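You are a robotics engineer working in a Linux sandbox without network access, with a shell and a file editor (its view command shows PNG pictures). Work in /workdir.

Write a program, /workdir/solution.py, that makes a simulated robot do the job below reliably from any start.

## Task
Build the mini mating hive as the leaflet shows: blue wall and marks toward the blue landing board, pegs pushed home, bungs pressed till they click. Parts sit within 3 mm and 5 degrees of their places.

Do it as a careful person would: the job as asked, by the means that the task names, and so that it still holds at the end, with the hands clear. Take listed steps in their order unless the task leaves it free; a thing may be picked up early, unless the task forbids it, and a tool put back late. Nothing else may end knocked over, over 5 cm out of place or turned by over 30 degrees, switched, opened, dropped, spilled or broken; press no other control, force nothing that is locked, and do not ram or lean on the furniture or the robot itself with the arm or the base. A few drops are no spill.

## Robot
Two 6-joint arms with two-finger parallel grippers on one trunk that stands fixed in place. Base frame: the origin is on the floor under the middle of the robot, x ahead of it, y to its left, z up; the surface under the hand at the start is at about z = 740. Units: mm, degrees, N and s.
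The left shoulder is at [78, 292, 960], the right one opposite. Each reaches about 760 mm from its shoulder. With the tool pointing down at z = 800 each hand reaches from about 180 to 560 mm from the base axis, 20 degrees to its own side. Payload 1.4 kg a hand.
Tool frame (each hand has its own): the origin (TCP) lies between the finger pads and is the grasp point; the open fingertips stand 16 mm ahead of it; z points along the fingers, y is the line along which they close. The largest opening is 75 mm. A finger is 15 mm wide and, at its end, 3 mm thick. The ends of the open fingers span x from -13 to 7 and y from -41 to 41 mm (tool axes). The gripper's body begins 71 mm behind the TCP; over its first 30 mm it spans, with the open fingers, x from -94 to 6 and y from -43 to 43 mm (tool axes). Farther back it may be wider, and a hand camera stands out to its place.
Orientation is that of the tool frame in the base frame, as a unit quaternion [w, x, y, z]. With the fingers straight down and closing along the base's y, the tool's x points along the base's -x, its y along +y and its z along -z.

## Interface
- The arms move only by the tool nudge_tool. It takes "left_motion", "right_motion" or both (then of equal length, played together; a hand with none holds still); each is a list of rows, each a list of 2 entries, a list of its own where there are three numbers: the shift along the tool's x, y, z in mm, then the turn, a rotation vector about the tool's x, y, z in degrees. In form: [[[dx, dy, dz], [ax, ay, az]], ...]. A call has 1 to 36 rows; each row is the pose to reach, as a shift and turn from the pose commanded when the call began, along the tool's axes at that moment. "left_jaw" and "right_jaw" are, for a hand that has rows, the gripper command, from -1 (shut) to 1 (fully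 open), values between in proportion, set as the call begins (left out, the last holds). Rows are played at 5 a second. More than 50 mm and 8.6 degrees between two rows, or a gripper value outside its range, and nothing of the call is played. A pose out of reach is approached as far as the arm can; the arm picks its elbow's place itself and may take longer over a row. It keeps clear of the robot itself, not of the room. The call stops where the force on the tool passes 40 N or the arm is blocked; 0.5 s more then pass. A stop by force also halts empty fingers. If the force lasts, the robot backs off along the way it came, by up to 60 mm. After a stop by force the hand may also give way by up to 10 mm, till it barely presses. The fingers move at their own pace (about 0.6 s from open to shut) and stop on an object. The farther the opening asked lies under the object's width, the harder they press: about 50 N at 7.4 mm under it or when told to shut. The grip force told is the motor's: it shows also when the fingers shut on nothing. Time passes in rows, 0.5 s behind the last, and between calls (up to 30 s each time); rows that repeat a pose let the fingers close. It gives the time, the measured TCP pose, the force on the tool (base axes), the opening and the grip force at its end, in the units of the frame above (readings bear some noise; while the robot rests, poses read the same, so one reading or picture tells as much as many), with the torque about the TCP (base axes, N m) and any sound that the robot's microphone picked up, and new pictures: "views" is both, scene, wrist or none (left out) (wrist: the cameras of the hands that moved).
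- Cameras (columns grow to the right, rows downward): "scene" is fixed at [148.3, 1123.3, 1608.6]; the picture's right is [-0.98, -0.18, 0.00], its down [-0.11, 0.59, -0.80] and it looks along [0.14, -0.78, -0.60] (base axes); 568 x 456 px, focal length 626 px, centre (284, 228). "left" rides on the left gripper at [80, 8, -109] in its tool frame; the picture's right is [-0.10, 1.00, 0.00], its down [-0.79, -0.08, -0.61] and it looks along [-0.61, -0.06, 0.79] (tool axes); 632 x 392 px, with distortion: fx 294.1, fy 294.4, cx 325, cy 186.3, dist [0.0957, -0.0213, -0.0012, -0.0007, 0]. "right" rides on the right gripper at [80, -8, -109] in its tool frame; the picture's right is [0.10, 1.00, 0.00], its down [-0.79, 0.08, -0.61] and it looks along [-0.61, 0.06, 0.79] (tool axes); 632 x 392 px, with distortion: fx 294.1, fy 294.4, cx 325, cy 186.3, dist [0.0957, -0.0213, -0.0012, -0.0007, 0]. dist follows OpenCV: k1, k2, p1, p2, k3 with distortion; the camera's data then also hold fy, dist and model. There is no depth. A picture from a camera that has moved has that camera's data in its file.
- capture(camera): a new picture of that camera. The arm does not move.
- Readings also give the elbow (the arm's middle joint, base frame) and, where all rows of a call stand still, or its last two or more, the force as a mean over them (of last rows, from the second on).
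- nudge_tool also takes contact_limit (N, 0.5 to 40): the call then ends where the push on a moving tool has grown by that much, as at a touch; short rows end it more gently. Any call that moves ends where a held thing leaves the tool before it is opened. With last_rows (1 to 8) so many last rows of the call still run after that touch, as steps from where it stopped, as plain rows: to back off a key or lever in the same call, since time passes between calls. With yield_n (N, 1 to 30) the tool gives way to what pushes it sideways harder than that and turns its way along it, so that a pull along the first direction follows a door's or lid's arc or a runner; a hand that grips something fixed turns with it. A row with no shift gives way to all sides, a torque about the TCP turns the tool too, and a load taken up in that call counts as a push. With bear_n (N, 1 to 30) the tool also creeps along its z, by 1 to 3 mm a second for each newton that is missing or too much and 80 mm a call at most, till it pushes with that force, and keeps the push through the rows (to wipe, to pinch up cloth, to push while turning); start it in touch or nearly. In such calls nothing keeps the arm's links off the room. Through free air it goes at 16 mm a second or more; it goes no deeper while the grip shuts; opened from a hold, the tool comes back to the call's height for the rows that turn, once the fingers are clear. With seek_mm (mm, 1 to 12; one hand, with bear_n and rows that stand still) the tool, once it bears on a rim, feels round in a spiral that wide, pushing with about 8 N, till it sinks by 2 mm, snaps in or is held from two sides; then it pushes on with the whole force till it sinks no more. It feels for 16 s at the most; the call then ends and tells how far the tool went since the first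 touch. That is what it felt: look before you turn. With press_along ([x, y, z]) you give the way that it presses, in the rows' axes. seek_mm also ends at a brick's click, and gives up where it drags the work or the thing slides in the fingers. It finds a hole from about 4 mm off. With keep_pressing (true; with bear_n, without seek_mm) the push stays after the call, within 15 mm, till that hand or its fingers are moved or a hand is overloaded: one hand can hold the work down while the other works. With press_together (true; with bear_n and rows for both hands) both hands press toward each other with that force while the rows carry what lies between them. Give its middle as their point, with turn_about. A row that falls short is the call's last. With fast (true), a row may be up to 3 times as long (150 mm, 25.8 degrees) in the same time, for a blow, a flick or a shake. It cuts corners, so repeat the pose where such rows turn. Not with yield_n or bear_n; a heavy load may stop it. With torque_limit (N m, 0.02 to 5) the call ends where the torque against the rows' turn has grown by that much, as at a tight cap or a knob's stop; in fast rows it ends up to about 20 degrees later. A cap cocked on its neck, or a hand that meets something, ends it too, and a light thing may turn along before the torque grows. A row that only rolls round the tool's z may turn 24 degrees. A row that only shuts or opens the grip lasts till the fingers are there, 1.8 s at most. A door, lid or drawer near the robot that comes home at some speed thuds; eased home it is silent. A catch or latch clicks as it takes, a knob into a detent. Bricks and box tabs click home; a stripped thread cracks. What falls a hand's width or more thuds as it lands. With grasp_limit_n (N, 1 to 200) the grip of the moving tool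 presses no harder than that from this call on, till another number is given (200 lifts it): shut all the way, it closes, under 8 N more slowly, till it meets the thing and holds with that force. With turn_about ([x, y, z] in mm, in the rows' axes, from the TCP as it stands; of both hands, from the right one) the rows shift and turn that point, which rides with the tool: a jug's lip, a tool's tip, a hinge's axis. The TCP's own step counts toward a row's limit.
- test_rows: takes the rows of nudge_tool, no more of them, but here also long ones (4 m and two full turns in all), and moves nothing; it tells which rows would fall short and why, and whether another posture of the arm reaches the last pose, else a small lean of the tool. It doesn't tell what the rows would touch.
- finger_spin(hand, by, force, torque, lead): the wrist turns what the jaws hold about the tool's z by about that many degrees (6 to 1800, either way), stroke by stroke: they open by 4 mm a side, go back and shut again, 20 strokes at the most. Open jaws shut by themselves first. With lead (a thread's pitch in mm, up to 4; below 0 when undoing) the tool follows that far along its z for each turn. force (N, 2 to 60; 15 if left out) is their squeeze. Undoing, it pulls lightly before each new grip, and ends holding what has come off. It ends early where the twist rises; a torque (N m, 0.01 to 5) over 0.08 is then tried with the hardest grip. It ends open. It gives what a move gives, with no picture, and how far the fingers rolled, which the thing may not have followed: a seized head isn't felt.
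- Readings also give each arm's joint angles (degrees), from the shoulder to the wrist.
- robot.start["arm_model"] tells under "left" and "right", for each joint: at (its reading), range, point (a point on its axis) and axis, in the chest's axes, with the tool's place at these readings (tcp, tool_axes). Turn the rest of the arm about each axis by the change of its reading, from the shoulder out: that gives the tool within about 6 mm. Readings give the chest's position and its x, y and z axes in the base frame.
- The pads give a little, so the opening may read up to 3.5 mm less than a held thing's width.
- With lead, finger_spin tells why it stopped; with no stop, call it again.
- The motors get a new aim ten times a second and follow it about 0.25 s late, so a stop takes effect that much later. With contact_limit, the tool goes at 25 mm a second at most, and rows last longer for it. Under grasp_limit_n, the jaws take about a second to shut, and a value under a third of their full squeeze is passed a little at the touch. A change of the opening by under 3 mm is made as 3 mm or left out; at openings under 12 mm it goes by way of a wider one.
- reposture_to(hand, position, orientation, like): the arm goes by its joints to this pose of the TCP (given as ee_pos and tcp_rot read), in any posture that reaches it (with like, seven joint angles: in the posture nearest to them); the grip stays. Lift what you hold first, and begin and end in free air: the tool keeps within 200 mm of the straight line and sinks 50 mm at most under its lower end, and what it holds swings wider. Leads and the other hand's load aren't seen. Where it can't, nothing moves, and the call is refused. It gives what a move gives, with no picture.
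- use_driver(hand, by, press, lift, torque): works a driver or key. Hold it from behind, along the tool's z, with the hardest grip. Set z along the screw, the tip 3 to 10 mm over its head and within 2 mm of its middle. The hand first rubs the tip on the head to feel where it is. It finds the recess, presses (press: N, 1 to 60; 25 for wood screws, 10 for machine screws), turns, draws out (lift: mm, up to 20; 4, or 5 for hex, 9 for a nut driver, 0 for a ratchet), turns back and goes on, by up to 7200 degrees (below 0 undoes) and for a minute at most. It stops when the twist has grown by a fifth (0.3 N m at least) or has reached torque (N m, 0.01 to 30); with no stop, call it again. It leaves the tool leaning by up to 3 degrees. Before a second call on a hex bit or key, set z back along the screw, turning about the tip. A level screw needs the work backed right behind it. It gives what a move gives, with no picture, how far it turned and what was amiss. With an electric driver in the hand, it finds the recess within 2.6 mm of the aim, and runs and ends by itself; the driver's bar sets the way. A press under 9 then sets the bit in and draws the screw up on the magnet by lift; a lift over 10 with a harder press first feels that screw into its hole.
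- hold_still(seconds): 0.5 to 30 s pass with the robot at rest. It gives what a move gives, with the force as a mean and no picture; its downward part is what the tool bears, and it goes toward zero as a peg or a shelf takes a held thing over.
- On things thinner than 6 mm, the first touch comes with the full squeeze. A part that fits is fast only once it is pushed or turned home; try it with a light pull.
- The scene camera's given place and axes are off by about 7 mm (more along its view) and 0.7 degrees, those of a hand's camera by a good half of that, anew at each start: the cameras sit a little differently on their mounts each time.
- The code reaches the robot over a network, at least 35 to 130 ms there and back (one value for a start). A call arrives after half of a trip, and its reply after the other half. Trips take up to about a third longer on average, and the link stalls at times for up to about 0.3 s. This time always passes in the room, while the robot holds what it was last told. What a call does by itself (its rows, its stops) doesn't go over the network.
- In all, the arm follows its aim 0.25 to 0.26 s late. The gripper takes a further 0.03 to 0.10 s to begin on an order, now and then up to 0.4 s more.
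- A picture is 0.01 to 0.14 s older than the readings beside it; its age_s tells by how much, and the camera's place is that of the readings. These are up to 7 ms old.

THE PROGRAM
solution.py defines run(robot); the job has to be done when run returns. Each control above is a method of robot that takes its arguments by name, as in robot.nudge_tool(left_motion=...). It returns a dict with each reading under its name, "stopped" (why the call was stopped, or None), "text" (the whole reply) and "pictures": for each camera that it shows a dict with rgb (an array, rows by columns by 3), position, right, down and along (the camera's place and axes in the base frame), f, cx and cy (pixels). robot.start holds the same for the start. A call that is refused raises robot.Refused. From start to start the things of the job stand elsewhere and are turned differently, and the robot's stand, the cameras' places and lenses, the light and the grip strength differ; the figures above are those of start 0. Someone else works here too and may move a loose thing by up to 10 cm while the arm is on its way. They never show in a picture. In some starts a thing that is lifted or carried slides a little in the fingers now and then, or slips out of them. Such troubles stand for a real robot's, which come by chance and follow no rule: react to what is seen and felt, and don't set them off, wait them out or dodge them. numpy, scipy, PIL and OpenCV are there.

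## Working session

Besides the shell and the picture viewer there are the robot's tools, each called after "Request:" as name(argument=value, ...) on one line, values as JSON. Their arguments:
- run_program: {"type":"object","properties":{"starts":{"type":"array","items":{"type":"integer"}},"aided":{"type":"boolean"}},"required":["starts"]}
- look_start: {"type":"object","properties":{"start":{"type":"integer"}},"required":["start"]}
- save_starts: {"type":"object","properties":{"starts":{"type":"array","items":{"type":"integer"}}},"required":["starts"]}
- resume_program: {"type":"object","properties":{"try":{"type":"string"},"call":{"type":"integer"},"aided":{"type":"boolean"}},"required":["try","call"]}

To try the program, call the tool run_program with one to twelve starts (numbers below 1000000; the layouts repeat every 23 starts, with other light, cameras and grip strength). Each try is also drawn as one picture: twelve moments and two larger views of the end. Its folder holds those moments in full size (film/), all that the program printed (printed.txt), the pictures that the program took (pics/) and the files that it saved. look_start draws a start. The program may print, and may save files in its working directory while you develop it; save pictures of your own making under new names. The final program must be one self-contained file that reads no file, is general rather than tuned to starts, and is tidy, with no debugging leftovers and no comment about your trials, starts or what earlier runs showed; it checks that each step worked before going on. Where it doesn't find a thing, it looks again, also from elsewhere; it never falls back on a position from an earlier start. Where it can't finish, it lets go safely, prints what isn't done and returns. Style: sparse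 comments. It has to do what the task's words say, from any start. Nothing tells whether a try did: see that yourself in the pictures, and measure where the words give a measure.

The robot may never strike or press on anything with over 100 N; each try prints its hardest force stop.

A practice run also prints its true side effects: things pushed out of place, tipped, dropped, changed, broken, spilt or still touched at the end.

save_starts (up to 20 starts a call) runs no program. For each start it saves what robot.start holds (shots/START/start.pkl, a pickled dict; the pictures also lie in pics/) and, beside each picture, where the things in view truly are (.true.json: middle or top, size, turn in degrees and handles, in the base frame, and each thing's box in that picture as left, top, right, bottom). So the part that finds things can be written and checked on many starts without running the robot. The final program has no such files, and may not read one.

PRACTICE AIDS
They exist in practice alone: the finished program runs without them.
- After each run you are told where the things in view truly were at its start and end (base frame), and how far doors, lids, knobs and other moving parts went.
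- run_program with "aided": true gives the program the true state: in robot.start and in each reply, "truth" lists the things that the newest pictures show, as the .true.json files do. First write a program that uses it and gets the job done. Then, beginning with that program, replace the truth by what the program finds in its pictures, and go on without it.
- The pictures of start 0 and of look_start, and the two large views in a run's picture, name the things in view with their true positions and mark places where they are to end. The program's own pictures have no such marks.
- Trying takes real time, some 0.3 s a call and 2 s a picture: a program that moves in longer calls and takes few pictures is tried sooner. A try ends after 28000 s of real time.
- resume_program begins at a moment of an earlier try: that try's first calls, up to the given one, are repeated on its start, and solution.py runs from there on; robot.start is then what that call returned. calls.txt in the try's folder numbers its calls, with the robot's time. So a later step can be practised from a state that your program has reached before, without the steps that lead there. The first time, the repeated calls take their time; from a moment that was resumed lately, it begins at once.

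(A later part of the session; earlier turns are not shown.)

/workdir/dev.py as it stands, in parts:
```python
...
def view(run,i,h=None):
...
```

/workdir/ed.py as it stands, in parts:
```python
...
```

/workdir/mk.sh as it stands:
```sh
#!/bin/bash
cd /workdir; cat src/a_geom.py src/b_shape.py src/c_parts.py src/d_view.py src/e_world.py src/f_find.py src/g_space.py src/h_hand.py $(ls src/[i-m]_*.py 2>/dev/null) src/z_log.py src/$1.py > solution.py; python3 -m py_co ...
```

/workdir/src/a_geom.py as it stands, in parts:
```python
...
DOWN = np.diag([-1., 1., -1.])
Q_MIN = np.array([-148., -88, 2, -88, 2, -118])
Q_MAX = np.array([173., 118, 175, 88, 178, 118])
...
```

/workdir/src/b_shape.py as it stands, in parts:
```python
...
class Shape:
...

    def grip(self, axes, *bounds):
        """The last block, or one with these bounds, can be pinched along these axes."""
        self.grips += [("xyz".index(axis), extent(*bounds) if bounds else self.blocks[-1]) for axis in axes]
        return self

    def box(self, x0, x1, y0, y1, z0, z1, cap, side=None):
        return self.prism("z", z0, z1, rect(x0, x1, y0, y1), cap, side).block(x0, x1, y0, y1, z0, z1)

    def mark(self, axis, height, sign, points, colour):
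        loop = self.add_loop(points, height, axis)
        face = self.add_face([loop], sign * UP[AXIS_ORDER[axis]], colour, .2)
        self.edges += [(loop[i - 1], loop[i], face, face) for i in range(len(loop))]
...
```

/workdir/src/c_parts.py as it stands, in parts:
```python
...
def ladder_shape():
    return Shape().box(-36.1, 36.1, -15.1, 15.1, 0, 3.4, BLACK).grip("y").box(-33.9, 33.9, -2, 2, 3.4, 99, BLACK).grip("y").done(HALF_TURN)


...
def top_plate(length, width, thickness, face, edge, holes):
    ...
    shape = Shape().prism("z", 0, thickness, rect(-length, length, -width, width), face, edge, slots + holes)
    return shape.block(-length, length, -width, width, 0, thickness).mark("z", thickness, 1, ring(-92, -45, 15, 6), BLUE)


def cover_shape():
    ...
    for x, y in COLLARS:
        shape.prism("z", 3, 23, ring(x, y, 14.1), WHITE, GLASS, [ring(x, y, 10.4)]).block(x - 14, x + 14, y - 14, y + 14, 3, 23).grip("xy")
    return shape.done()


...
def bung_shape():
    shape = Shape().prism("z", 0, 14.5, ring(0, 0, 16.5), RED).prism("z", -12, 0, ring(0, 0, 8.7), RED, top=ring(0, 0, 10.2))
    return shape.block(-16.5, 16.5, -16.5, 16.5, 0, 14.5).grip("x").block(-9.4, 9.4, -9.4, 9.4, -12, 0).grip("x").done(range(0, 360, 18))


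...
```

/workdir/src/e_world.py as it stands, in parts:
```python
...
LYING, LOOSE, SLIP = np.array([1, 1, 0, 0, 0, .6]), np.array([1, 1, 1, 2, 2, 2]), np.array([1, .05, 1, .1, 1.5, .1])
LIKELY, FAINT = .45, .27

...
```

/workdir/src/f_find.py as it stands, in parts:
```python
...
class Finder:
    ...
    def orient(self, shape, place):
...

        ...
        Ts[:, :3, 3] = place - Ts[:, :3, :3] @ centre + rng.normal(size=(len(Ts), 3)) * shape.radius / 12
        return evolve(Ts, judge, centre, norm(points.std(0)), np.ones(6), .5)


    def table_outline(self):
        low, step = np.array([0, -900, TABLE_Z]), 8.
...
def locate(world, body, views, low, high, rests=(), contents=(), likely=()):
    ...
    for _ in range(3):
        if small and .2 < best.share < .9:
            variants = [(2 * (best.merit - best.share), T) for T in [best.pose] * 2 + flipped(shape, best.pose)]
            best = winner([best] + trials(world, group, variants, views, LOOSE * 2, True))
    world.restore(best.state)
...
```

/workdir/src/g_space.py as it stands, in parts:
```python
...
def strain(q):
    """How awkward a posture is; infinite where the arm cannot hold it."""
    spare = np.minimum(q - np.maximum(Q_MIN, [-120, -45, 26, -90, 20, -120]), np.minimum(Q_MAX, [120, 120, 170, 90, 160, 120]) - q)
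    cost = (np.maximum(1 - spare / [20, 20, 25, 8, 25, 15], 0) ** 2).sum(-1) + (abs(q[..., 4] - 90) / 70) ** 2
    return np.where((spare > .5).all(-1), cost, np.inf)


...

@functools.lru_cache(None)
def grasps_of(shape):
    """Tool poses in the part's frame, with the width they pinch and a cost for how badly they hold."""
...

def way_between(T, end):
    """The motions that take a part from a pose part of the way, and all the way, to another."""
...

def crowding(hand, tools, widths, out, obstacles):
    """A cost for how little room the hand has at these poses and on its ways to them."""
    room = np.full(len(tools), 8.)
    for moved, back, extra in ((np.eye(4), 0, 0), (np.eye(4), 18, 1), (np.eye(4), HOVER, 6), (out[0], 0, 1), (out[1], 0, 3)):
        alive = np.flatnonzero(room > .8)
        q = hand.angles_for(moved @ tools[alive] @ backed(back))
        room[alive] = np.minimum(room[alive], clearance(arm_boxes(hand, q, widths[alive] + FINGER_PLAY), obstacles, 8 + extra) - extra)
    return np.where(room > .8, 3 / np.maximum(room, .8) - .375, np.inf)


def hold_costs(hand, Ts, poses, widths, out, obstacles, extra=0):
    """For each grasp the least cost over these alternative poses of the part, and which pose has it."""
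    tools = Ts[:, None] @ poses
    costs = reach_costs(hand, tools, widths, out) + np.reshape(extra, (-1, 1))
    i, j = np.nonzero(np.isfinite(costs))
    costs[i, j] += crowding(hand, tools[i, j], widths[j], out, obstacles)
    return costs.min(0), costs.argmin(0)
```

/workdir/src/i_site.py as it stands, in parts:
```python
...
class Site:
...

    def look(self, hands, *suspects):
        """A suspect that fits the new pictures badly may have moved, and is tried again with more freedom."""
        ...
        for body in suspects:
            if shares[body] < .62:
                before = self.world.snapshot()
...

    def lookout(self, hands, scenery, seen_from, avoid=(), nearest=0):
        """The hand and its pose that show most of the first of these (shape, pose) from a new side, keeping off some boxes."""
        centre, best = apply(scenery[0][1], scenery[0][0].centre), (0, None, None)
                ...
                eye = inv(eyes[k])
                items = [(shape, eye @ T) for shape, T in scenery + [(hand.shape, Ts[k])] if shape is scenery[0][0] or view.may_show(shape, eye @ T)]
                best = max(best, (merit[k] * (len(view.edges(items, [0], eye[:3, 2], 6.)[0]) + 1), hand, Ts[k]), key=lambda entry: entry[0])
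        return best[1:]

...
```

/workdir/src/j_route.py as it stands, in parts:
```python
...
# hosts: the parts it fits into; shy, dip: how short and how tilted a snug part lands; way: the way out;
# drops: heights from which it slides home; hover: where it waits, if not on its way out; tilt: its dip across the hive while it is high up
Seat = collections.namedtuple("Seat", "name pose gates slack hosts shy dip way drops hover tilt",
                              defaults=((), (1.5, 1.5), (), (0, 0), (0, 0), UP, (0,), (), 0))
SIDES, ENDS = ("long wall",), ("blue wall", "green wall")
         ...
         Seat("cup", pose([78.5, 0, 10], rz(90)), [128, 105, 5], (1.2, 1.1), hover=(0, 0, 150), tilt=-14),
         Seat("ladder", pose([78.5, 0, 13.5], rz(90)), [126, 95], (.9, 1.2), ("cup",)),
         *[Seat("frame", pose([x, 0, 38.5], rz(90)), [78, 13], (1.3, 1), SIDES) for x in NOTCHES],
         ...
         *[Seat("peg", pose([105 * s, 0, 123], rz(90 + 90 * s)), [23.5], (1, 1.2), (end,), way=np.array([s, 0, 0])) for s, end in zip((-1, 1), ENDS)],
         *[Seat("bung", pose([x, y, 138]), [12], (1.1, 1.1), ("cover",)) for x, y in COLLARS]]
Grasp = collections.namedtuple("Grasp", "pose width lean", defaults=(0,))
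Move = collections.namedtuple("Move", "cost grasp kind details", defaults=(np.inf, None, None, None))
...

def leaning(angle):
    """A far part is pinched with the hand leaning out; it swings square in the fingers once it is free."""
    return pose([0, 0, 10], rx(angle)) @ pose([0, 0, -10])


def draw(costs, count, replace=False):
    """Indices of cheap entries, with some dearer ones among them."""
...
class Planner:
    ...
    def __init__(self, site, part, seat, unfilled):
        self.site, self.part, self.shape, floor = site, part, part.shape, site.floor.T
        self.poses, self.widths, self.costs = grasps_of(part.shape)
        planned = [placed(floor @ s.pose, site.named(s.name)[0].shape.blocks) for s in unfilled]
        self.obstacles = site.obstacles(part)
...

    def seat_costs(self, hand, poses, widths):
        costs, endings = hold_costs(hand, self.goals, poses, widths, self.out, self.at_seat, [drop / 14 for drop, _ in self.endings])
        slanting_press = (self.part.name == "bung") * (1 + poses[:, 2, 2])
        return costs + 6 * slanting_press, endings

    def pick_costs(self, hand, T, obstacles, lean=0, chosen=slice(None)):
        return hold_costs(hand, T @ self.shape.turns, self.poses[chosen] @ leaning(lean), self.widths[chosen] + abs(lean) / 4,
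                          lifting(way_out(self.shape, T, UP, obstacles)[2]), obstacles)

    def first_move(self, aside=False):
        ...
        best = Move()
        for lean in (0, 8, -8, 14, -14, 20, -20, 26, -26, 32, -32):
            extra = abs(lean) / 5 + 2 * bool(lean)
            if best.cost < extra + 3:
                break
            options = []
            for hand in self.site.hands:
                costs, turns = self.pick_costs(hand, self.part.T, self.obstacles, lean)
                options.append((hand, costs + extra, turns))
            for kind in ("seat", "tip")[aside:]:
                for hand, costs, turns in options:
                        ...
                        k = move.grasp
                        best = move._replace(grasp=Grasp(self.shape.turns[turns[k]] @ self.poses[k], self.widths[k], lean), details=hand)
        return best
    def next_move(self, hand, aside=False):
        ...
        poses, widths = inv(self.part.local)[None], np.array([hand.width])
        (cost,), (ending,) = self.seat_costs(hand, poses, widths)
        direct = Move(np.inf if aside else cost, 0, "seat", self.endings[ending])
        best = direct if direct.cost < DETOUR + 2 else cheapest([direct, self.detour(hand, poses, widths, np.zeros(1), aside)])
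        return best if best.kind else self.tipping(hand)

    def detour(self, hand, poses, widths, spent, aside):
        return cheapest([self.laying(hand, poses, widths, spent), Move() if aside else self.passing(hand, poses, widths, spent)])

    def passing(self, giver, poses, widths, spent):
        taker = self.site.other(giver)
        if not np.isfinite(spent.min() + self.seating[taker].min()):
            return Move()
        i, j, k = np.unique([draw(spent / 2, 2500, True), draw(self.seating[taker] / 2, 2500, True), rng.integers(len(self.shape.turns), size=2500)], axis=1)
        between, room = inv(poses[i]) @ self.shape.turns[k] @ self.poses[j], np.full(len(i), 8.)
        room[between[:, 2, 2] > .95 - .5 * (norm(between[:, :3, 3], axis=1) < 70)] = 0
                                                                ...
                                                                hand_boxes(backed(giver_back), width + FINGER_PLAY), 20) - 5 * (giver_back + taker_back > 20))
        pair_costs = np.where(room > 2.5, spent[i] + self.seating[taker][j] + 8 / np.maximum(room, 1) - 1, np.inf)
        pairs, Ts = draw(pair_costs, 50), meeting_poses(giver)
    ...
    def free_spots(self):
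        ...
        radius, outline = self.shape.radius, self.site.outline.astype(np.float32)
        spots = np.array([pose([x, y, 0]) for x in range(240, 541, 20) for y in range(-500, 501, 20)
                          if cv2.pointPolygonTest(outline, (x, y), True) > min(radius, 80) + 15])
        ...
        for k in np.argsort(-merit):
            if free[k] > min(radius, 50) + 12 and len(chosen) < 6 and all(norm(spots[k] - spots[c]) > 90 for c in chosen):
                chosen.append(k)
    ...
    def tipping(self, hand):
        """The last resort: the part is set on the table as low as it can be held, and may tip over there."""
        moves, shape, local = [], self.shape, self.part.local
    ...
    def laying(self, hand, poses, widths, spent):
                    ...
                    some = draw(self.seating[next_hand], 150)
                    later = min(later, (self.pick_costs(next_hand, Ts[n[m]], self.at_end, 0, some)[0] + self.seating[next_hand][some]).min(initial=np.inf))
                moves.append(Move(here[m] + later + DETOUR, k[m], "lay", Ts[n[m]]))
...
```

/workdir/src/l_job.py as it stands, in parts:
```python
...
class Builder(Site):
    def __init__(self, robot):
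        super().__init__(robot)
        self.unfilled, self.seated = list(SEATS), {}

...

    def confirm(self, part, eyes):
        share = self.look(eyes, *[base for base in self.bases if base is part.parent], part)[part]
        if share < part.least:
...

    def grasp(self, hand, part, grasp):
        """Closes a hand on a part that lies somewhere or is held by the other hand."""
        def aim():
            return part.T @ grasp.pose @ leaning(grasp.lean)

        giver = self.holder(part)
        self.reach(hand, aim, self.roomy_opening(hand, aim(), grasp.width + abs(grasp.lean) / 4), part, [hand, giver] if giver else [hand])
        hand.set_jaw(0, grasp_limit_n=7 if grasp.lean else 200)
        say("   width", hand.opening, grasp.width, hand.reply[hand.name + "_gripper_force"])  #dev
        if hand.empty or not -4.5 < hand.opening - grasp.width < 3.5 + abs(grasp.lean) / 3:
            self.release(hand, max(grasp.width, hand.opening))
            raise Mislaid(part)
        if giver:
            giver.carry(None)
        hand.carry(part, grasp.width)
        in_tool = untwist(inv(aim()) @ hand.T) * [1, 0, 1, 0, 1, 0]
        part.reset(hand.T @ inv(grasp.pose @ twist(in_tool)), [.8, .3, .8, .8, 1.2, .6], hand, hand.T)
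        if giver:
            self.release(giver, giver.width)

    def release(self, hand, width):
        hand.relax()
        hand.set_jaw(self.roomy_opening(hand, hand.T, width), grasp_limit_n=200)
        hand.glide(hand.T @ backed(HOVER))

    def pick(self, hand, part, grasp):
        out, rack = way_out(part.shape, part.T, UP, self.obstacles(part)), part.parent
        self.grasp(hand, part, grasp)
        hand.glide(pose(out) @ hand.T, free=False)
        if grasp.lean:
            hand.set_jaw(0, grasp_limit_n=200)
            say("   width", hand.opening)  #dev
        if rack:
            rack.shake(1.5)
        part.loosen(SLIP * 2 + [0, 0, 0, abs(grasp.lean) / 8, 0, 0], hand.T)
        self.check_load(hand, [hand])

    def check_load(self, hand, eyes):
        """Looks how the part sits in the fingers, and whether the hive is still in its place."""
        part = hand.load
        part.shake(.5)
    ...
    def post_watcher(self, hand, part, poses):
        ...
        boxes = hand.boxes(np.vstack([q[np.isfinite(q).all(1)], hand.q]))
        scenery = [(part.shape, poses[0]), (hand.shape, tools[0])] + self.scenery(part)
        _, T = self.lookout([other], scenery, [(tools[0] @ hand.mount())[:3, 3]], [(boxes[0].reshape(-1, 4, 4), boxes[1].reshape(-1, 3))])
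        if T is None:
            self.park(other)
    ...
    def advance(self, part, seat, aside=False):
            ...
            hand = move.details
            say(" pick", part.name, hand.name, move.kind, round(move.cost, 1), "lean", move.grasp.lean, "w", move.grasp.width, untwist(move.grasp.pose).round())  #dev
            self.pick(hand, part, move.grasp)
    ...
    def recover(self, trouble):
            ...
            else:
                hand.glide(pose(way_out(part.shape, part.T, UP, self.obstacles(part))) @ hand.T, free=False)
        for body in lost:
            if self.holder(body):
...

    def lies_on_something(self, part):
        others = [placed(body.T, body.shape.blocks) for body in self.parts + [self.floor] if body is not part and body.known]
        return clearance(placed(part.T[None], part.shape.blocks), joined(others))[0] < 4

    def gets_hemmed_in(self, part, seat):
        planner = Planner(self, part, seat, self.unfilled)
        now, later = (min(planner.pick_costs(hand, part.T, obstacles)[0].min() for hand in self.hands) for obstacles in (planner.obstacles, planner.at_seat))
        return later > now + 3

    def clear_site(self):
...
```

```bash
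cd /workdir; cp -r src src_bak10; cat > e1.py <<'EOF'
from ed import sub
# --- limits
sub('a','Q_MIN = np.array([-148., -88, 2, -88, 2, -118])','Q_MIN = np.array([-148., -88, 29.4, -88, 2, -118])')
sub('g','[-120, -45, 26, -90, 20, -120]','[-120, -45, 33, -90, 20, -120]')
sub('g','spare / [20, 20, 25, 8, 25, 15]','spare / [20, 20, 20, 8, 25, 15]')
# --- grips
sub('b','''    def grip(self, axes, *bounds):
        """The last block, or one with these bounds, can be pinched along these axes."""
        self.grips += [("xyz".index(axis), extent(*bounds) if bounds else self.blocks[-1]) for axis in axes]
        return self
''','''    def grip(self, axes, *bounds):
        """The last block, or one with these bounds, can be pinched along these axes."""
        self.grips += [("xyz".index(axis), extent(*bounds) if bounds else self.blocks[-1], False) for axis in axes]
        return self

    def round_grip(self, axes):
        """The last block stands for an upright cylinder, which can be pinched across its middle."""
        for axis in map("xy".index, axes):
            self.grips.append((axis, np.where(np.arange(6) == 4 - axis, 5, self.blocks[-1]), True))
        return self
''')
sub('c','y - 14, y + 14, 3, 23).grip("xy")','y - 14, y + 14, 3, 23).round_grip("xy")')
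sub('c','''    return shape.block(-16.5, 16.5, -16.5, 16.5, 0, 14.5).grip("x").block(-9.4, 9.4, -9.4, 9.4, -12, 0).grip("x").done(range(0, 360, 18))''',
'''    shape.block(-16.5, 16.5, -16.5, 16.5, 0, 14.5).round_grip("x").block(-9.4, 9.4, -9.4, 9.4, -12, 0).round_grip("x")
    return shape.grip("z", -6, 6, -6, 6, -12, 14.5).done(range(0, 360, 18))''')
sub('c','shape.block(-length, length, -width, width, 0, thickness).mark(','shape.block(-length, length, -width, width, 0, thickness).grip("z").mark(')
sub('c','0, 3.4, BLACK).grip("y")','0, 3.4, BLACK).grip("yz")')
s=open('src/g_space.py').read()
a=s.index('@functools.lru_cache(None)\ndef grasps_of');b=s.index('def way_between')
s=s[:a]+'''def skewing(skew):
    """A hard to reach part is pinched with the hand leaning out or twisted; it swings square as the fingers close."""
    return pose([0, 0, 10], rot([skew[0], 0, skew[1]])) @ pose([0, 0, -10])


def skewed_width(width, skew):
    return width / np.cos(norm(skew) * RAD) + 16 * np.tan(norm(skew) * RAD)


def fits_round(shape, poses, widths):
    """Whether the open hand can come to these poses without touching the part."""
    rooms = [clearance(hand_boxes(poses @ backed(d), widths + FINGER_PLAY), placed(np.eye(4), shape.blocks), 3) for d in (0, 15, 35)]
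    return np.min(rooms, 0) > 1.2


@functools.lru_cache(None)
def grasps_of(shape):
    """Tool poses in the part's frame, with the width they pinch, a cost for how badly they hold and the block between the pads."""
    found = []
    for (axis, block, rounded), angle, flip in itertools.product(shape.grips, range(0, 360, 15), (1, -1)):
        centre, half, y = block[:3], block[3:], np.eye(3)[axis] * flip
        z = rot(np.eye(3)[axis] * angle) @ np.eye(3)[axis - 1]
        x = np.cross(y, z)
        across = abs(x) @ half
        for offset in np.linspace(-across, across, 2 * int(np.clip(across / 3.5, 2, 7)) + 1)[1:-1]:
            line = centre + offset * x + np.arange(-150, 150.)[:, None] * z
            inside = line[(abs(line - centre) <= half + .01).all(1)]
            for depth in [d for d in (4 if len(inside) < 8 or half[axis] > 8 else 5.5, 8, 12, 17, 25) if d < len(inside) + 6 and len(inside)]:
                T = pose(inside[0] + (depth - 16) * z, np.c_[x, y, z])
                touch = apply(T, PAD)
                touch = touch[(abs(touch - centre) <= half + .01).all(1)]
                sideways = (touch - centre)[:, 1 - axis]
                if len(touch) >= 7 and (not rounded or min(sideways.max(), -sideways.min()) > 2.4):
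                    lever = norm(touch.mean(0) - shape.weight_centre)
                    cost = 14 / len(touch) + 2 / norm(touch.std(0)) + (lever / 70) ** 2 + .15 * (angle % 90 > 0) + .8 * (depth == 5.5)
                    found.append((T, 2 * half[axis], cost, block))
    poses, widths, costs, blocks = map(np.array, zip(*found))
    keep = fits_round(shape, poses, widths) & (costs < 5)
    return poses[keep], widths[keep], costs[keep], blocks[keep]


@functools.lru_cache(None)
def skew_costs(shape, skew):
    """What a skew adds to the cost of each grasp; infinite where a pad would miss its face."""
    poses, widths, costs, blocks = grasps_of(shape)
    if not any(skew):
        return 0 * costs
    tools = poses @ skewing(skew)
    pads = PAD @ tools[:, :3, :3].transpose(0, 2, 1) + (tools[:, :3, 3] - blocks[:, :3])[:, None]
    usable = fits_round(shape, tools, skewed_width(widths, skew))
    for side in (.5, -.5):
        travel = (side * widths[:, None] - (pads * poses[:, None, :3, 1]).sum(2)) / np.cos(norm(skew) * RAD)
        usable &= (abs(pads + travel[..., None] * tools[:, None, :3, 1]) <= blocks[:, None, 3:] + .1).all(2).sum(1) >= 6
    return np.where(usable, 2 + norm(skew) * (5 + costs) / 30 + bool(skew[1]) * shape.radius / 40, np.inf)


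'''+s[b:]
open('src/g_space.py','w').write(s)
sub('g','''def crowding(hand, tools, widths, out, obstacles):
    """A cost for how little room the hand has at these poses and on its ways to them."""
    room = np.full(len(tools), 8.)
    for moved, back, extra in ((np.eye(4), 0, 0), (np.eye(4), 18, 1), (np.eye(4), HOVER, 6), (out[0], 0, 1), (out[1], 0, 3)):
        alive = np.flatnonzero(room > .8)
        q = hand.angles_for(moved @ tools[alive] @ backed(back))
        room[alive] = np.minimum(room[alive], clearance(arm_boxes(hand, q, widths[alive] + FINGER_PLAY), obstacles, 8 + extra) - extra)
''','''def crowding(hand, tools, widths, out, obstacles, leeway=0):
    """A cost for how little room the hand has at these poses and on its ways to them."""
    room = np.full(len(tools), 8.)
    for moved, back, extra in ((np.eye(4), 0, 0), (np.eye(4), 18, 1), (np.eye(4), HOVER, 6), (out[0], 0, 1), (out[1], 0, 3)):
        alive = np.flatnonzero(room > .8)
        q = hand.angles_for(moved @ tools[alive] @ backed(back))
        room[alive] = np.minimum(room[alive], clearance(arm_boxes(hand, q, widths[alive] + FINGER_PLAY), obstacles, 8 + extra) - extra + leeway)
''')
sub('g','''def hold_costs(hand, Ts, poses, widths, out, obstacles, extra=0):''','''def hold_costs(hand, Ts, poses, widths, out, obstacles, extra=0, leeway=0):''')
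sub('g','+ np.reshape(extra, (-1, 1))','+ extra')
sub('g','crowding(hand, tools[i, j], widths[j], out, obstacles)','crowding(hand, tools[i, j], widths[j], out, obstacles, leeway)')
# --- planner
sub('j','''Grasp = collections.namedtuple("Grasp", "pose width lean", defaults=(0,))''','''SQUARE = (0, 0)
SKEWS = [SQUARE] + [(lean * s, turn * s) for lean, turn in ((8, 0), (14, 0), (0, 15), (20, 0), (26, 0), (0, 30), (32, 0)) for s in (1, -1)]
Grasp = collections.namedtuple("Grasp", "pose width skew", defaults=(SQUARE,))''')
sub('j','''def leaning(angle):
    """A far part is pinched with the hand leaning out; it swings square in the fingers once it is free."""
    return pose([0, 0, 10], rx(angle)) @ pose([0, 0, -10])


''','')
sub('j','''        self.poses, self.widths, self.costs = grasps_of(part.shape)
''','''        self.poses, self.widths, self.costs, _ = grasps_of(part.shape)
        for tried in site.tried[part]:
            unlike = ((inv(tried) @ part.shape.turns[:, None] @ self.poses - np.eye(4)) / [.5, .5, .5, 12]) ** 2
            self.costs = self.costs + 2.5 * np.exp(-unlike.sum((2, 3)).min(0))
''')
sub('j','''    def seat_costs(self, hand, poses, widths):
        costs, endings = hold_costs(hand, self.goals, poses, widths, self.out, self.at_seat, [drop / 14 for drop, _ in self.endings])
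        slanting_press = (self.part.name == "bung") * (1 + poses[:, 2, 2])
        return costs + 6 * slanting_press, endings

    def pick_costs(self, hand, T, obstacles, lean=0, chosen=slice(None)):
        return hold_costs(hand, T @ self.shape.turns, self.poses[chosen] @ leaning(lean), self.widths[chosen] + abs(lean) / 4,
                          lifting(way_out(self.shape, T, UP, obstacles)[2]), obstacles)
''','''    def seat_costs(self, hand, poses, widths, leeway=0):
        costs, endings = hold_costs(hand, self.goals, poses, widths, self.out, self.at_seat, [[drop / 14] for drop, _ in self.endings], leeway)
        slanting_press = (self.part.name in ("bung", "cup")) * (1 + poses[:, 2, 2])
        return costs + 6 * slanting_press, endings

    def pick_costs(self, hand, T, obstacles, skew=SQUARE, chosen=slice(None)):
        Ts, poses = T @ self.shape.turns, self.poses[chosen]
        costs, turns = hold_costs(hand, Ts, poses @ skewing(skew), skewed_width(self.widths[chosen], skew),
                                  lifting(way_out(self.shape, T, UP, obstacles)[2]), obstacles, skew_costs(self.shape, skew)[chosen])
        if skew[1]:
            k = np.flatnonzero(np.isfinite(costs))
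            twisted = pose(4 * UP) @ Ts[turns[k]] @ poses[k] @ skewing(skew) @ inv(poses[k])
            costs[k[clearance(placed(twisted, self.shape.blocks), obstacles) < -1]] = np.inf
        return costs, turns
''')
sub('j','''        for lean in (0, 8, -8, 14, -14, 20, -20, 26, -26, 32, -32):
            extra = abs(lean) / 5 + 2 * bool(lean)
            if best.cost < extra + 3:
                break
            options = []
            for hand in self.site.hands:
                costs, turns = self.pick_costs(hand, self.part.T, self.obstacles, lean)
                options.append((hand, costs + extra, turns))
''','''        for skew in SKEWS:
            if best.cost < norm(skew) / 5 + 5:
                break
            options = [(hand, *self.pick_costs(hand, self.part.T, self.obstacles, skew)) for hand in self.site.hands]
''')
sub('j','self.widths[k], lean), details=hand)','self.widths[k], skew), details=hand)')
sub('j','''        (cost,), (ending,) = self.seat_costs(hand, poses, widths)
''','''        (cost,), (ending,) = self.seat_costs(hand, poses, widths, 1.5)
''')
sub('j','''        return best if best.kind else self.tipping(hand)

    def detour(self, hand, poses, widths, spent, aside):
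        return cheapest([self.laying(hand, poses, widths, spent), Move() if aside else self.passing(hand, poses, widths, spent)])

    def passing(self, giver, poses, widths, spent):
        taker = self.site.other(giver)
        if not np.isfinite(spent.min() + self.seating[taker].min()):
            return Move()
        i, j, k = np.unique([draw(spent / 2, 2500, True), draw(self.seating[taker] / 2, 2500, True), rng.integers(len(self.shape.turns), size=2500)], axis=1)
''','''        if best.kind:
            return best
        last_resorts = [self.tipping(hand), self.passing(hand, poses, widths, np.zeros(1), self.costs)]
        return next((move for move in last_resorts[::1 if self.part in self.site.small_parts else -1] if move.kind), Move())

    def detour(self, hand, poses, widths, spent, aside):
        onward = self.seating[self.site.other(hand)]
        return cheapest([self.laying(hand, poses, widths, spent), Move() if aside else self.passing(hand, poses, widths, spent, onward)])

    def passing(self, giver, poses, widths, spent, onward):
        """spent and onward are the costs of the giver's grasps and of the taker's."""
        taker = self.site.other(giver)
        if not np.isfinite(spent.min() + onward.min()):
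            return Move()
        i, j, k = np.unique([draw(spent / 2, 2500, True), draw(onward / 2, 2500, True), rng.integers(len(self.shape.turns), size=2500)], axis=1)
''')
sub('j','spent[i] + self.seating[taker][j] + 8','spent[i] + onward[j] + 8')
sub('j','for x in range(240, 541, 20) for y in range(-500, 501, 20)','for x in range(220, 621, 20) for y in range(-600, 601, 20)')
sub('j','free[k] > min(radius, 50) + 12 and len(chosen) < 6','free[k] > min(radius, 20) + 12 and len(chosen) < 7')
sub('j','self.at_end, 0, some)','self.at_end, SQUARE, some)')
sub('j','"""The last resort: the part is set','"""The part is set')
sub('j','pose([78.5, 0, 13.5], rz(90))','pose([78.5, 0, 14.2], rz(90))')
sub('j','''hover: where it waits, if not on its way out; tilt: its dip across the hive while it is high up
Seat = collections.namedtuple("Seat", "name pose gates slack hosts shy dip way drops hover tilt",
                              defaults=((), (1.5, 1.5), (), (0, 0), (0, 0), UP, (0,), (), 0))''','''hover: where it waits, if not on its way out; tilt: its dip across the hive while it is high up;
# bite: how far past a gate it counts as in
Seat = collections.namedtuple("Seat", "name pose gates slack hosts shy dip way drops hover tilt bite",
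                              defaults=((), (1.5, 1.5), (), (0, 0), (0, 0), UP, (0,), (), 0, 2.5))''')
sub('j','''(1.1, 1.1), ("cover",)) for''','''(1.1, 1.1), ("cover",), bite=.8) for''')
# --- builder
sub('l','''self.unfilled, self.seated = list(SEATS), {}''','''self.unfilled, self.seated, self.tried = list(SEATS), {}, collections.defaultdict(list)''')
sub('l','''    def confirm(self, part, eyes):
        share = self.look(eyes, *[base for base in self.bases if base is part.parent], part)[part]''','''    def confirm(self, part, eyes, doubt=DOUBTFUL):
        share = self.look(eyes, *[base for base in self.bases if base is part.parent], part, doubt=doubt)[part]''')
sub('i','def look(self, hands, *suspects):','def look(self, hands, *suspects, doubt=DOUBTFUL):')
sub('i','if shares[body] < .62:','if shares[body] < doubt:')
sub('e','LIKELY, FAINT = .45, .27','DOUBTFUL, LIKELY, FAINT = .62, .45, .27')
s=open('src/l_job.py').read()
a=s.index('    def grasp(self');b=s.index('    def check_load')
s=s[:a]+'''    def grasp(self, hand, part, grasp):
        """Closes a hand on a part that lies somewhere or is held by the other hand. Tells whether it has the expected width."""
        def aim():
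            return part.T @ grasp.pose @ skewing(grasp.skew)

        giver = self.holder(part)
        light = part in self.small_parts and not giver and np.ptp(apply(part.T, part.shape.vertices)[:, 2]) < 60
        self.tried[part].append(grasp.pose)
        self.reach(hand, aim, self.roomy_opening(hand, aim(), skewed_width(grasp.width, grasp.skew)), part, [hand, giver] if giver else [hand])
        hand.set_jaw(0, grasp_limit_n=7 if any(grasp.skew) and not light else 200)
        say("   width", hand.opening, grasp.width, hand.reply[hand.name + "_gripper_force"])  #dev
        expected = -4.5 < hand.opening - grasp.width < 3.5 + norm(grasp.skew) / 3
        if hand.empty or not (expected or light):
            self.release(hand, max(grasp.width, hand.opening))
            raise Mislaid(part)
        if giver:
            giver.carry(None)
        hand.carry(part, grasp.width if expected else hand.opening + 1)
        in_tool = untwist(inv(aim()) @ hand.T) * [1, 0, 1, 0, 1, 0]
        part.reset(hand.T @ inv(grasp.pose @ twist(in_tool)), [.8, .3, .8, .8, 1.2, .6], hand, hand.T)
        if giver:
            self.release(giver, giver.width)
        return expected

    def release(self, hand, width):
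        hand.relax()
        hand.set_jaw(self.roomy_opening(hand, hand.T, width), grasp_limit_n=200)
        hand.glide(hand.T @ backed(HOVER))

    def lift(self, hand, swing=np.zeros(3)):
        """Takes a held part up till it is clear, and toward the shoulder where the arm is too short for that."""
        part = hand.load
        out = swing + way_out(part.shape, pose(swing) @ part.T, UP, self.obstacles(part))
        inward = unit((hand.origin - hand.T)[:3, 3] * [1, 1, 0])
        for T in [pose(out + retreat * inward) @ hand.T for retreat in (0, 8, 16, 25, 40, 60)]:
            if hand.angles_for(T)[2] > Q_MIN[2] + 2:
                return hand.glide(T, free=False)

    def pick(self, hand, part, grasp):
        """A part that swings square in the fingers is lifted so that its foot rises straight."""
        rack, heights = part.parent, apply(part.T, part.shape.vertices)[:, 2]
        expected = self.grasp(hand, part, grasp)
        before, after = (apply(hand.T @ inv(grasp.pose @ skewing(skew)), part.shape.vertices) for skew in (grasp.skew, SQUARE))
        self.lift(hand, np.r_[(before - after)[heights < heights.min() + 3, :2].mean(0), before[:, 2].min() - after[:, 2].min()])
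        if any(grasp.skew):
            hand.set_jaw(0, grasp_limit_n=200)
            say("   width", hand.opening)  #dev
        if rack:
            rack.shake(1.5)
        part.loosen(SLIP * 2 + np.r_[0, 0, 0, abs(grasp.skew[0]) / 8, norm(grasp.skew) / 6, abs(grasp.skew[1]) / 8], hand.T)
        if not expected:
            self.review_load(hand)
        self.check_load(hand, [hand])

'''+s[b:]
open('src/l_job.py','w').write(s)
sub('l','''"lean", move.grasp.lean''','''"lean", "%d,%d" % move.grasp.skew''')
sub('l','''                hand.glide(pose(way_out(part.shape, part.T, UP, self.obstacles(part))) @ hand.T, free=False)
''','''                self.lift(hand)
''')
sub('l','''        scenery = [(part.shape, poses[0]), (hand.shape, tools[0])] + self.scenery(part)
        _, T = self.lookout([other], scenery, [(tools[0] @ hand.mount())[:3, 3]], [(boxes[0].reshape(-1, 4, 4), boxes[1].reshape(-1, 3))])
''','''        hive = [self.floor] + [body for body in self.seated if body.name in SIDES + ENDS + ("lid",)]
        scenery = [(part.shape, poses[0])] + [(body.shape, body.T) for body in hive] + [(hand.shape, tools[0])] + self.scenery(part, *hive)
        _, T = self.lookout([other], scenery, [(tools[0] @ hand.mount())[:3, 3]], [(boxes[0].reshape(-1, 4, 4), boxes[1].reshape(-1, 3))], backdrop=len(hive))
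''')
sub('i','''    def lookout(self, hands, scenery, seen_from, avoid=(), nearest=0):
        """The hand and its pose that show most of the first of these (shape, pose) from a new side, keeping off some boxes."""''',
'''    def lookout(self, hands, scenery, seen_from, avoid=(), nearest=0, backdrop=0):
        """The hand and its pose that show most of the first of these (shape, pose), and of so many more, from a new side, keeping off some boxes."""''')
sub('i','''                items = [(shape, eye @ T) for shape, T in scenery + [(hand.shape, Ts[k])] if shape is scenery[0][0] or view.may_show(shape, eye @ T)]
                best = max(best, (merit[k] * (len(view.edges(items, [0], eye[:3, 2], 6.)[0]) + 1), hand, Ts[k]), key=lambda entry: entry[0])
''','''                items = [(shape, eye @ T) for n, (shape, T) in enumerate(scenery + [(hand.shape, Ts[k])]) if n <= backdrop or view.may_show(shape, eye @ T)]
                shown, *behind = [len(edges) + 1 for edges in view.edges(items, range(backdrop + 1), eye[:3, 2], 6.)]
                best = max(best, (merit[k] / (1 / shown + 1 / (sum(behind) or np.inf)), hand, Ts[k]), key=lambda entry: entry[0])
''')
sub('l','''    def lies_on_something(self, part):
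        others = [placed(body.T, body.shape.blocks) for body in self.parts + [self.floor] if body is not part and body.known]
''','''    def lies_on_something(self, part):
        """Whether a part touches the floor or a part that is needed before it."""
        order = [seat.name for seat in SEATS]
        others = [placed(body.T, body.shape.blocks) for body in self.named(*order[:order.index(part.name)]) + [self.floor] if body.known]
''')
sub('l','''        return later > now + 3
''','''        beside = clearance(placed(part.T[None], part.shape.blocks), placed(self.floor.T, self.floor.shape.blocks), 99)[0] < 90
        return later > min(now + 3, 8 if beside else np.inf)
''')
sub('f','''        if small and .2 < best.share < .9:
            variants = [(2 * (best.merit - best.share), T) for T in [best.pose] * 2 + flipped(shape, best.pose)]
            best = winner([best] + trials(world, group, variants, views, LOOSE * 2, True))''','''        if body.loose and .2 < best.share < (.9 if small else .6):
            variants = [(2 * (best.merit - best.share), T) for T in [best.pose] * 2 + flipped(shape, best.pose) * small]
            best = winner([best] + trials(world, group, variants, views, LOOSE * (2 if small else 3.5), True))''')
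sub('f','''np.ones(6), .5)


    def table_outline''','''np.ones(6), .5)

    def table_outline''')
EOF
python3 e1.py; cat src/d_view.py | sed -n 1,125p
```

```text
# ---------------------------------------------------------------- pictures

NEAR = 25.


def features(rgb):
    total = rgb.sum(-1, keepdims=True)
    return np.concatenate([2.2 * np.sqrt(total / 765 + .01), -3 * np.diff(rgb, axis=-1) / (total + 45)], -1).astype(np.float32)


def sample(image, uv):
    uv = np.asarray(uv, np.float32)
    return cv2.remap(image, uv[..., 0], uv[..., 1], cv2.INTER_LINEAR, borderMode=cv2.BORDER_REPLICATE)


class Edges:
    """Points along the visible edges of a shape, with the colours expected on their two sides."""

    def __init__(self, **columns):
        self.__dict__.update(columns)

    def only(self, keep):
        return Edges(**{name: column[keep] for name, column in self.__dict__.items()})

    def __len__(self):
        return len(self.points)


class View:
    """An undistorted picture. Shapes are given to it as (shape, pose in the camera's frame)."""

    def __init__(self, picture, arm=None, postures=()):
        self.arm, self.postures = arm, postures
        self.h, self.w = picture["rgb"].shape[:2]
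        self.f, self.c = picture["f"], np.array([picture["cx"], picture["cy"]])
        lens = np.array([[self.f, 0, self.c[0]], [0, picture.get("fy", self.f), self.c[1]], [0, 0, 1]])
        ideal = np.array([[self.f, 0, self.c[0]], [0, self.f, self.c[1]], [0, 0, 1]])
        distortion = np.array(picture.get("dist", np.zeros(5)), float)
        mx, my = cv2.initUndistortRectifyMap(lens, distortion, None, ideal, (self.w, self.h), cv2.CV_32FC1)
        self.rgb = cv2.remap(picture["rgb"], mx, my, cv2.INTER_CUBIC, borderMode=cv2.BORDER_REPLICATE)
        self.valid = (mx > 1) & (mx < self.w - 2) & (my > 1) & (my < self.h - 2)
        self.behind_hand = np.arange(self.h)[:, None] > self.c[1] + .42 * self.f
        U, _, V = np.linalg.svd(np.c_[picture["right"], picture["down"], picture["along"]])
        self.camera = pose(picture["position"], U @ V)

    @property
    @functools.lru_cache(1)
    def light(self):
        return cv2.GaussianBlur(cv2.LUT(self.rgb, (255 * np.linspace(0, 1, 256) ** 2.2).astype(np.float32)), (0, 0), .6)

    def pixels(self, P):
        return P[..., :2] / np.maximum(P[..., 2:], 1) * self.f + self.c

    def rays(self, uv):
        uv = np.asarray(uv, float)
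        return np.concatenate([(uv - self.c) / self.f, np.ones(uv.shape[:-1] + (1,))], -1)

    def may_show(self, shape, T):
        x, y, z = apply(T, shape.centre)
        return abs(x) < 1.1 * z + 1.5 * shape.radius and abs(y) < .7 * z + 1.25 * shape.radius

    def clipped(self, loop):
        kept = []
        for a, b in zip(loop, np.roll(loop, -1, 0)):
            kept += [a] * bool(a[2] > NEAR)
            if (a[2] > NEAR) != (b[2] > NEAR):
                kept.append(a + (b - a) * (NEAR - a[2]) / (b[2] - a[2]))
        return np.round(self.pixels(np.reshape(kept, (-1, 3))) * 16).astype(np.int32)

    def render(self, items):
        """Inverse depth and face number of each pixel."""
        depth, face = np.zeros((self.h, self.w), np.float32), np.full((self.h, self.w), -1, np.int32)
        xs = ((np.arange(self.w) - self.c[0]) / self.f).astype(np.float32)
        ys = ((np.arange(self.h) - self.c[1]) / self.f).astype(np.float32)[:, None]
        first = 0
        for shape, T in items:
            P, N = apply(T, shape.vertices), shape.normals @ T[:3, :3].T
            offset = (N * apply(T, shape.anchors)).sum(1) + shape.lifts
            fixed = np.round(np.clip(self.pixels(P), -20000, 20000) * 16).astype(np.int32)
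            low = np.maximum(np.minimum.reduceat(fixed[shape.corners], shape.first_corners) // 16, 0)
            high = np.minimum(np.maximum.reduceat(fixed[shape.corners], shape.first_corners) // 16 + 2, (self.w, self.h))
            nearest, farthest = (f.reduceat(P[shape.corners, 2], shape.first_corners) for f in (np.minimum, np.maximum))
            low[nearest < NEAR], high[nearest < NEAR] = 0, (self.w, self.h)
            for k in np.flatnonzero((offset < -.3) & (high > low).all(1) & (farthest > NEAR)).tolist():
                (x0, y0), (x1, y1) = low[k].tolist(), high[k].tolist()
                loops = [fixed[loop] if nearest[k] >= NEAR else self.clipped(P[loop]) for loop in shape.faces[k][0]]
                mask = cv2.fillPoly(np.zeros((y1 - y0, x1 - x0), np.uint8), [p for p in loops if len(p)], 1, shift=4, offset=(-16 * x0, -16 * y0))
                a, b, c = (N[k] / offset[k]).tolist()
                plane = np.minimum(a * xs[x0:x1] + (b * ys[y0:y1] + c), 1 / (max(float(nearest[k]), NEAR) - .5))
                mask = mask.view(bool) & (plane > depth[y0:y1, x0:x1])
                np.copyto(depth[y0:y1, x0:x1], plane, where=mask)
                np.copyto(face[y0:y1, x0:x1], first + k, where=mask)
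            first += len(shape.faces)
        return depth, face

    def edges(self, items, wanted, up, spacing=4.):
        _, face = self.render(items)
        normals = np.vstack([s.normals @ T[:3, :3].T for s, T in items] + [up])
        offsets = (normals * np.vstack([apply(T, s.anchors) for s, T in items] + [-1e6 * up])).sum(1)
        colours = np.vstack([s.colours for s, _ in items] + [TABLE])
        looks = features(colours * (.74 + .26 * normals @ up)[:, None])
        first, found = np.cumsum([0] + [len(s.faces) for s, _ in items]), []
        for k in wanted:
            shape, T = items[k]
            P, E = apply(T, shape.vertices), shape.edges
            front = offsets[first[k]:first[k + 1]] < 0
            shown = np.where(shape.rounded, front[E[:, 2]] ^ front[E[:, 3]], front[E[:, 2]] | front[E[:, 3]])
            index = np.flatnonzero(shown & (P[E[:, :2], 2] > 12).all(1))
            along = self.pixels(P[E[index, 1]]) - self.pixels(P[E[index, 0]])
            length = norm(along, axis=1) + 1e-9
            count = np.where(length > 1.5, np.clip(np.round(length / spacing), 1, 200), 0).astype(int)
            j = np.repeat(np.arange(len(index)), count)
            share = (np.arange(len(j)) - np.repeat(np.cumsum(count) - count, count) + .5) / count[j]
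            points = shape.vertices[E[index[j], 0]] * (1 - share[:, None]) + shape.vertices[E[index[j], 1]] * share[:, None]
            e = Edges(points=points, uv=self.pixels(apply(T, points)), index=index[j], share=share,
                      normal=(along / length[:, None])[j, ::-1] * [1, -1])
            e = e.only(((e.uv > 4) & (e.uv < (self.w - 5, self.h - 5))).all(1))
            Q, clear, own, beside = apply(T, e.points), np.ones(len(e), bool), np.zeros(len(e), bool), []
            for step in (-1.7, 1.7):
                x, y = np.round(e.uv + step * e.normal).astype(int).T
                i = face[y, x]
                adjacent = (i[:, None] == first[k] + E[e.index, 2:]).any(1)
                height = (normals[i] * Q).sum(1) - offsets[i]
                own |= adjacent | ((abs(height) < 1.5) & (i >= first[k]) & (i < first[k + 1]))
```

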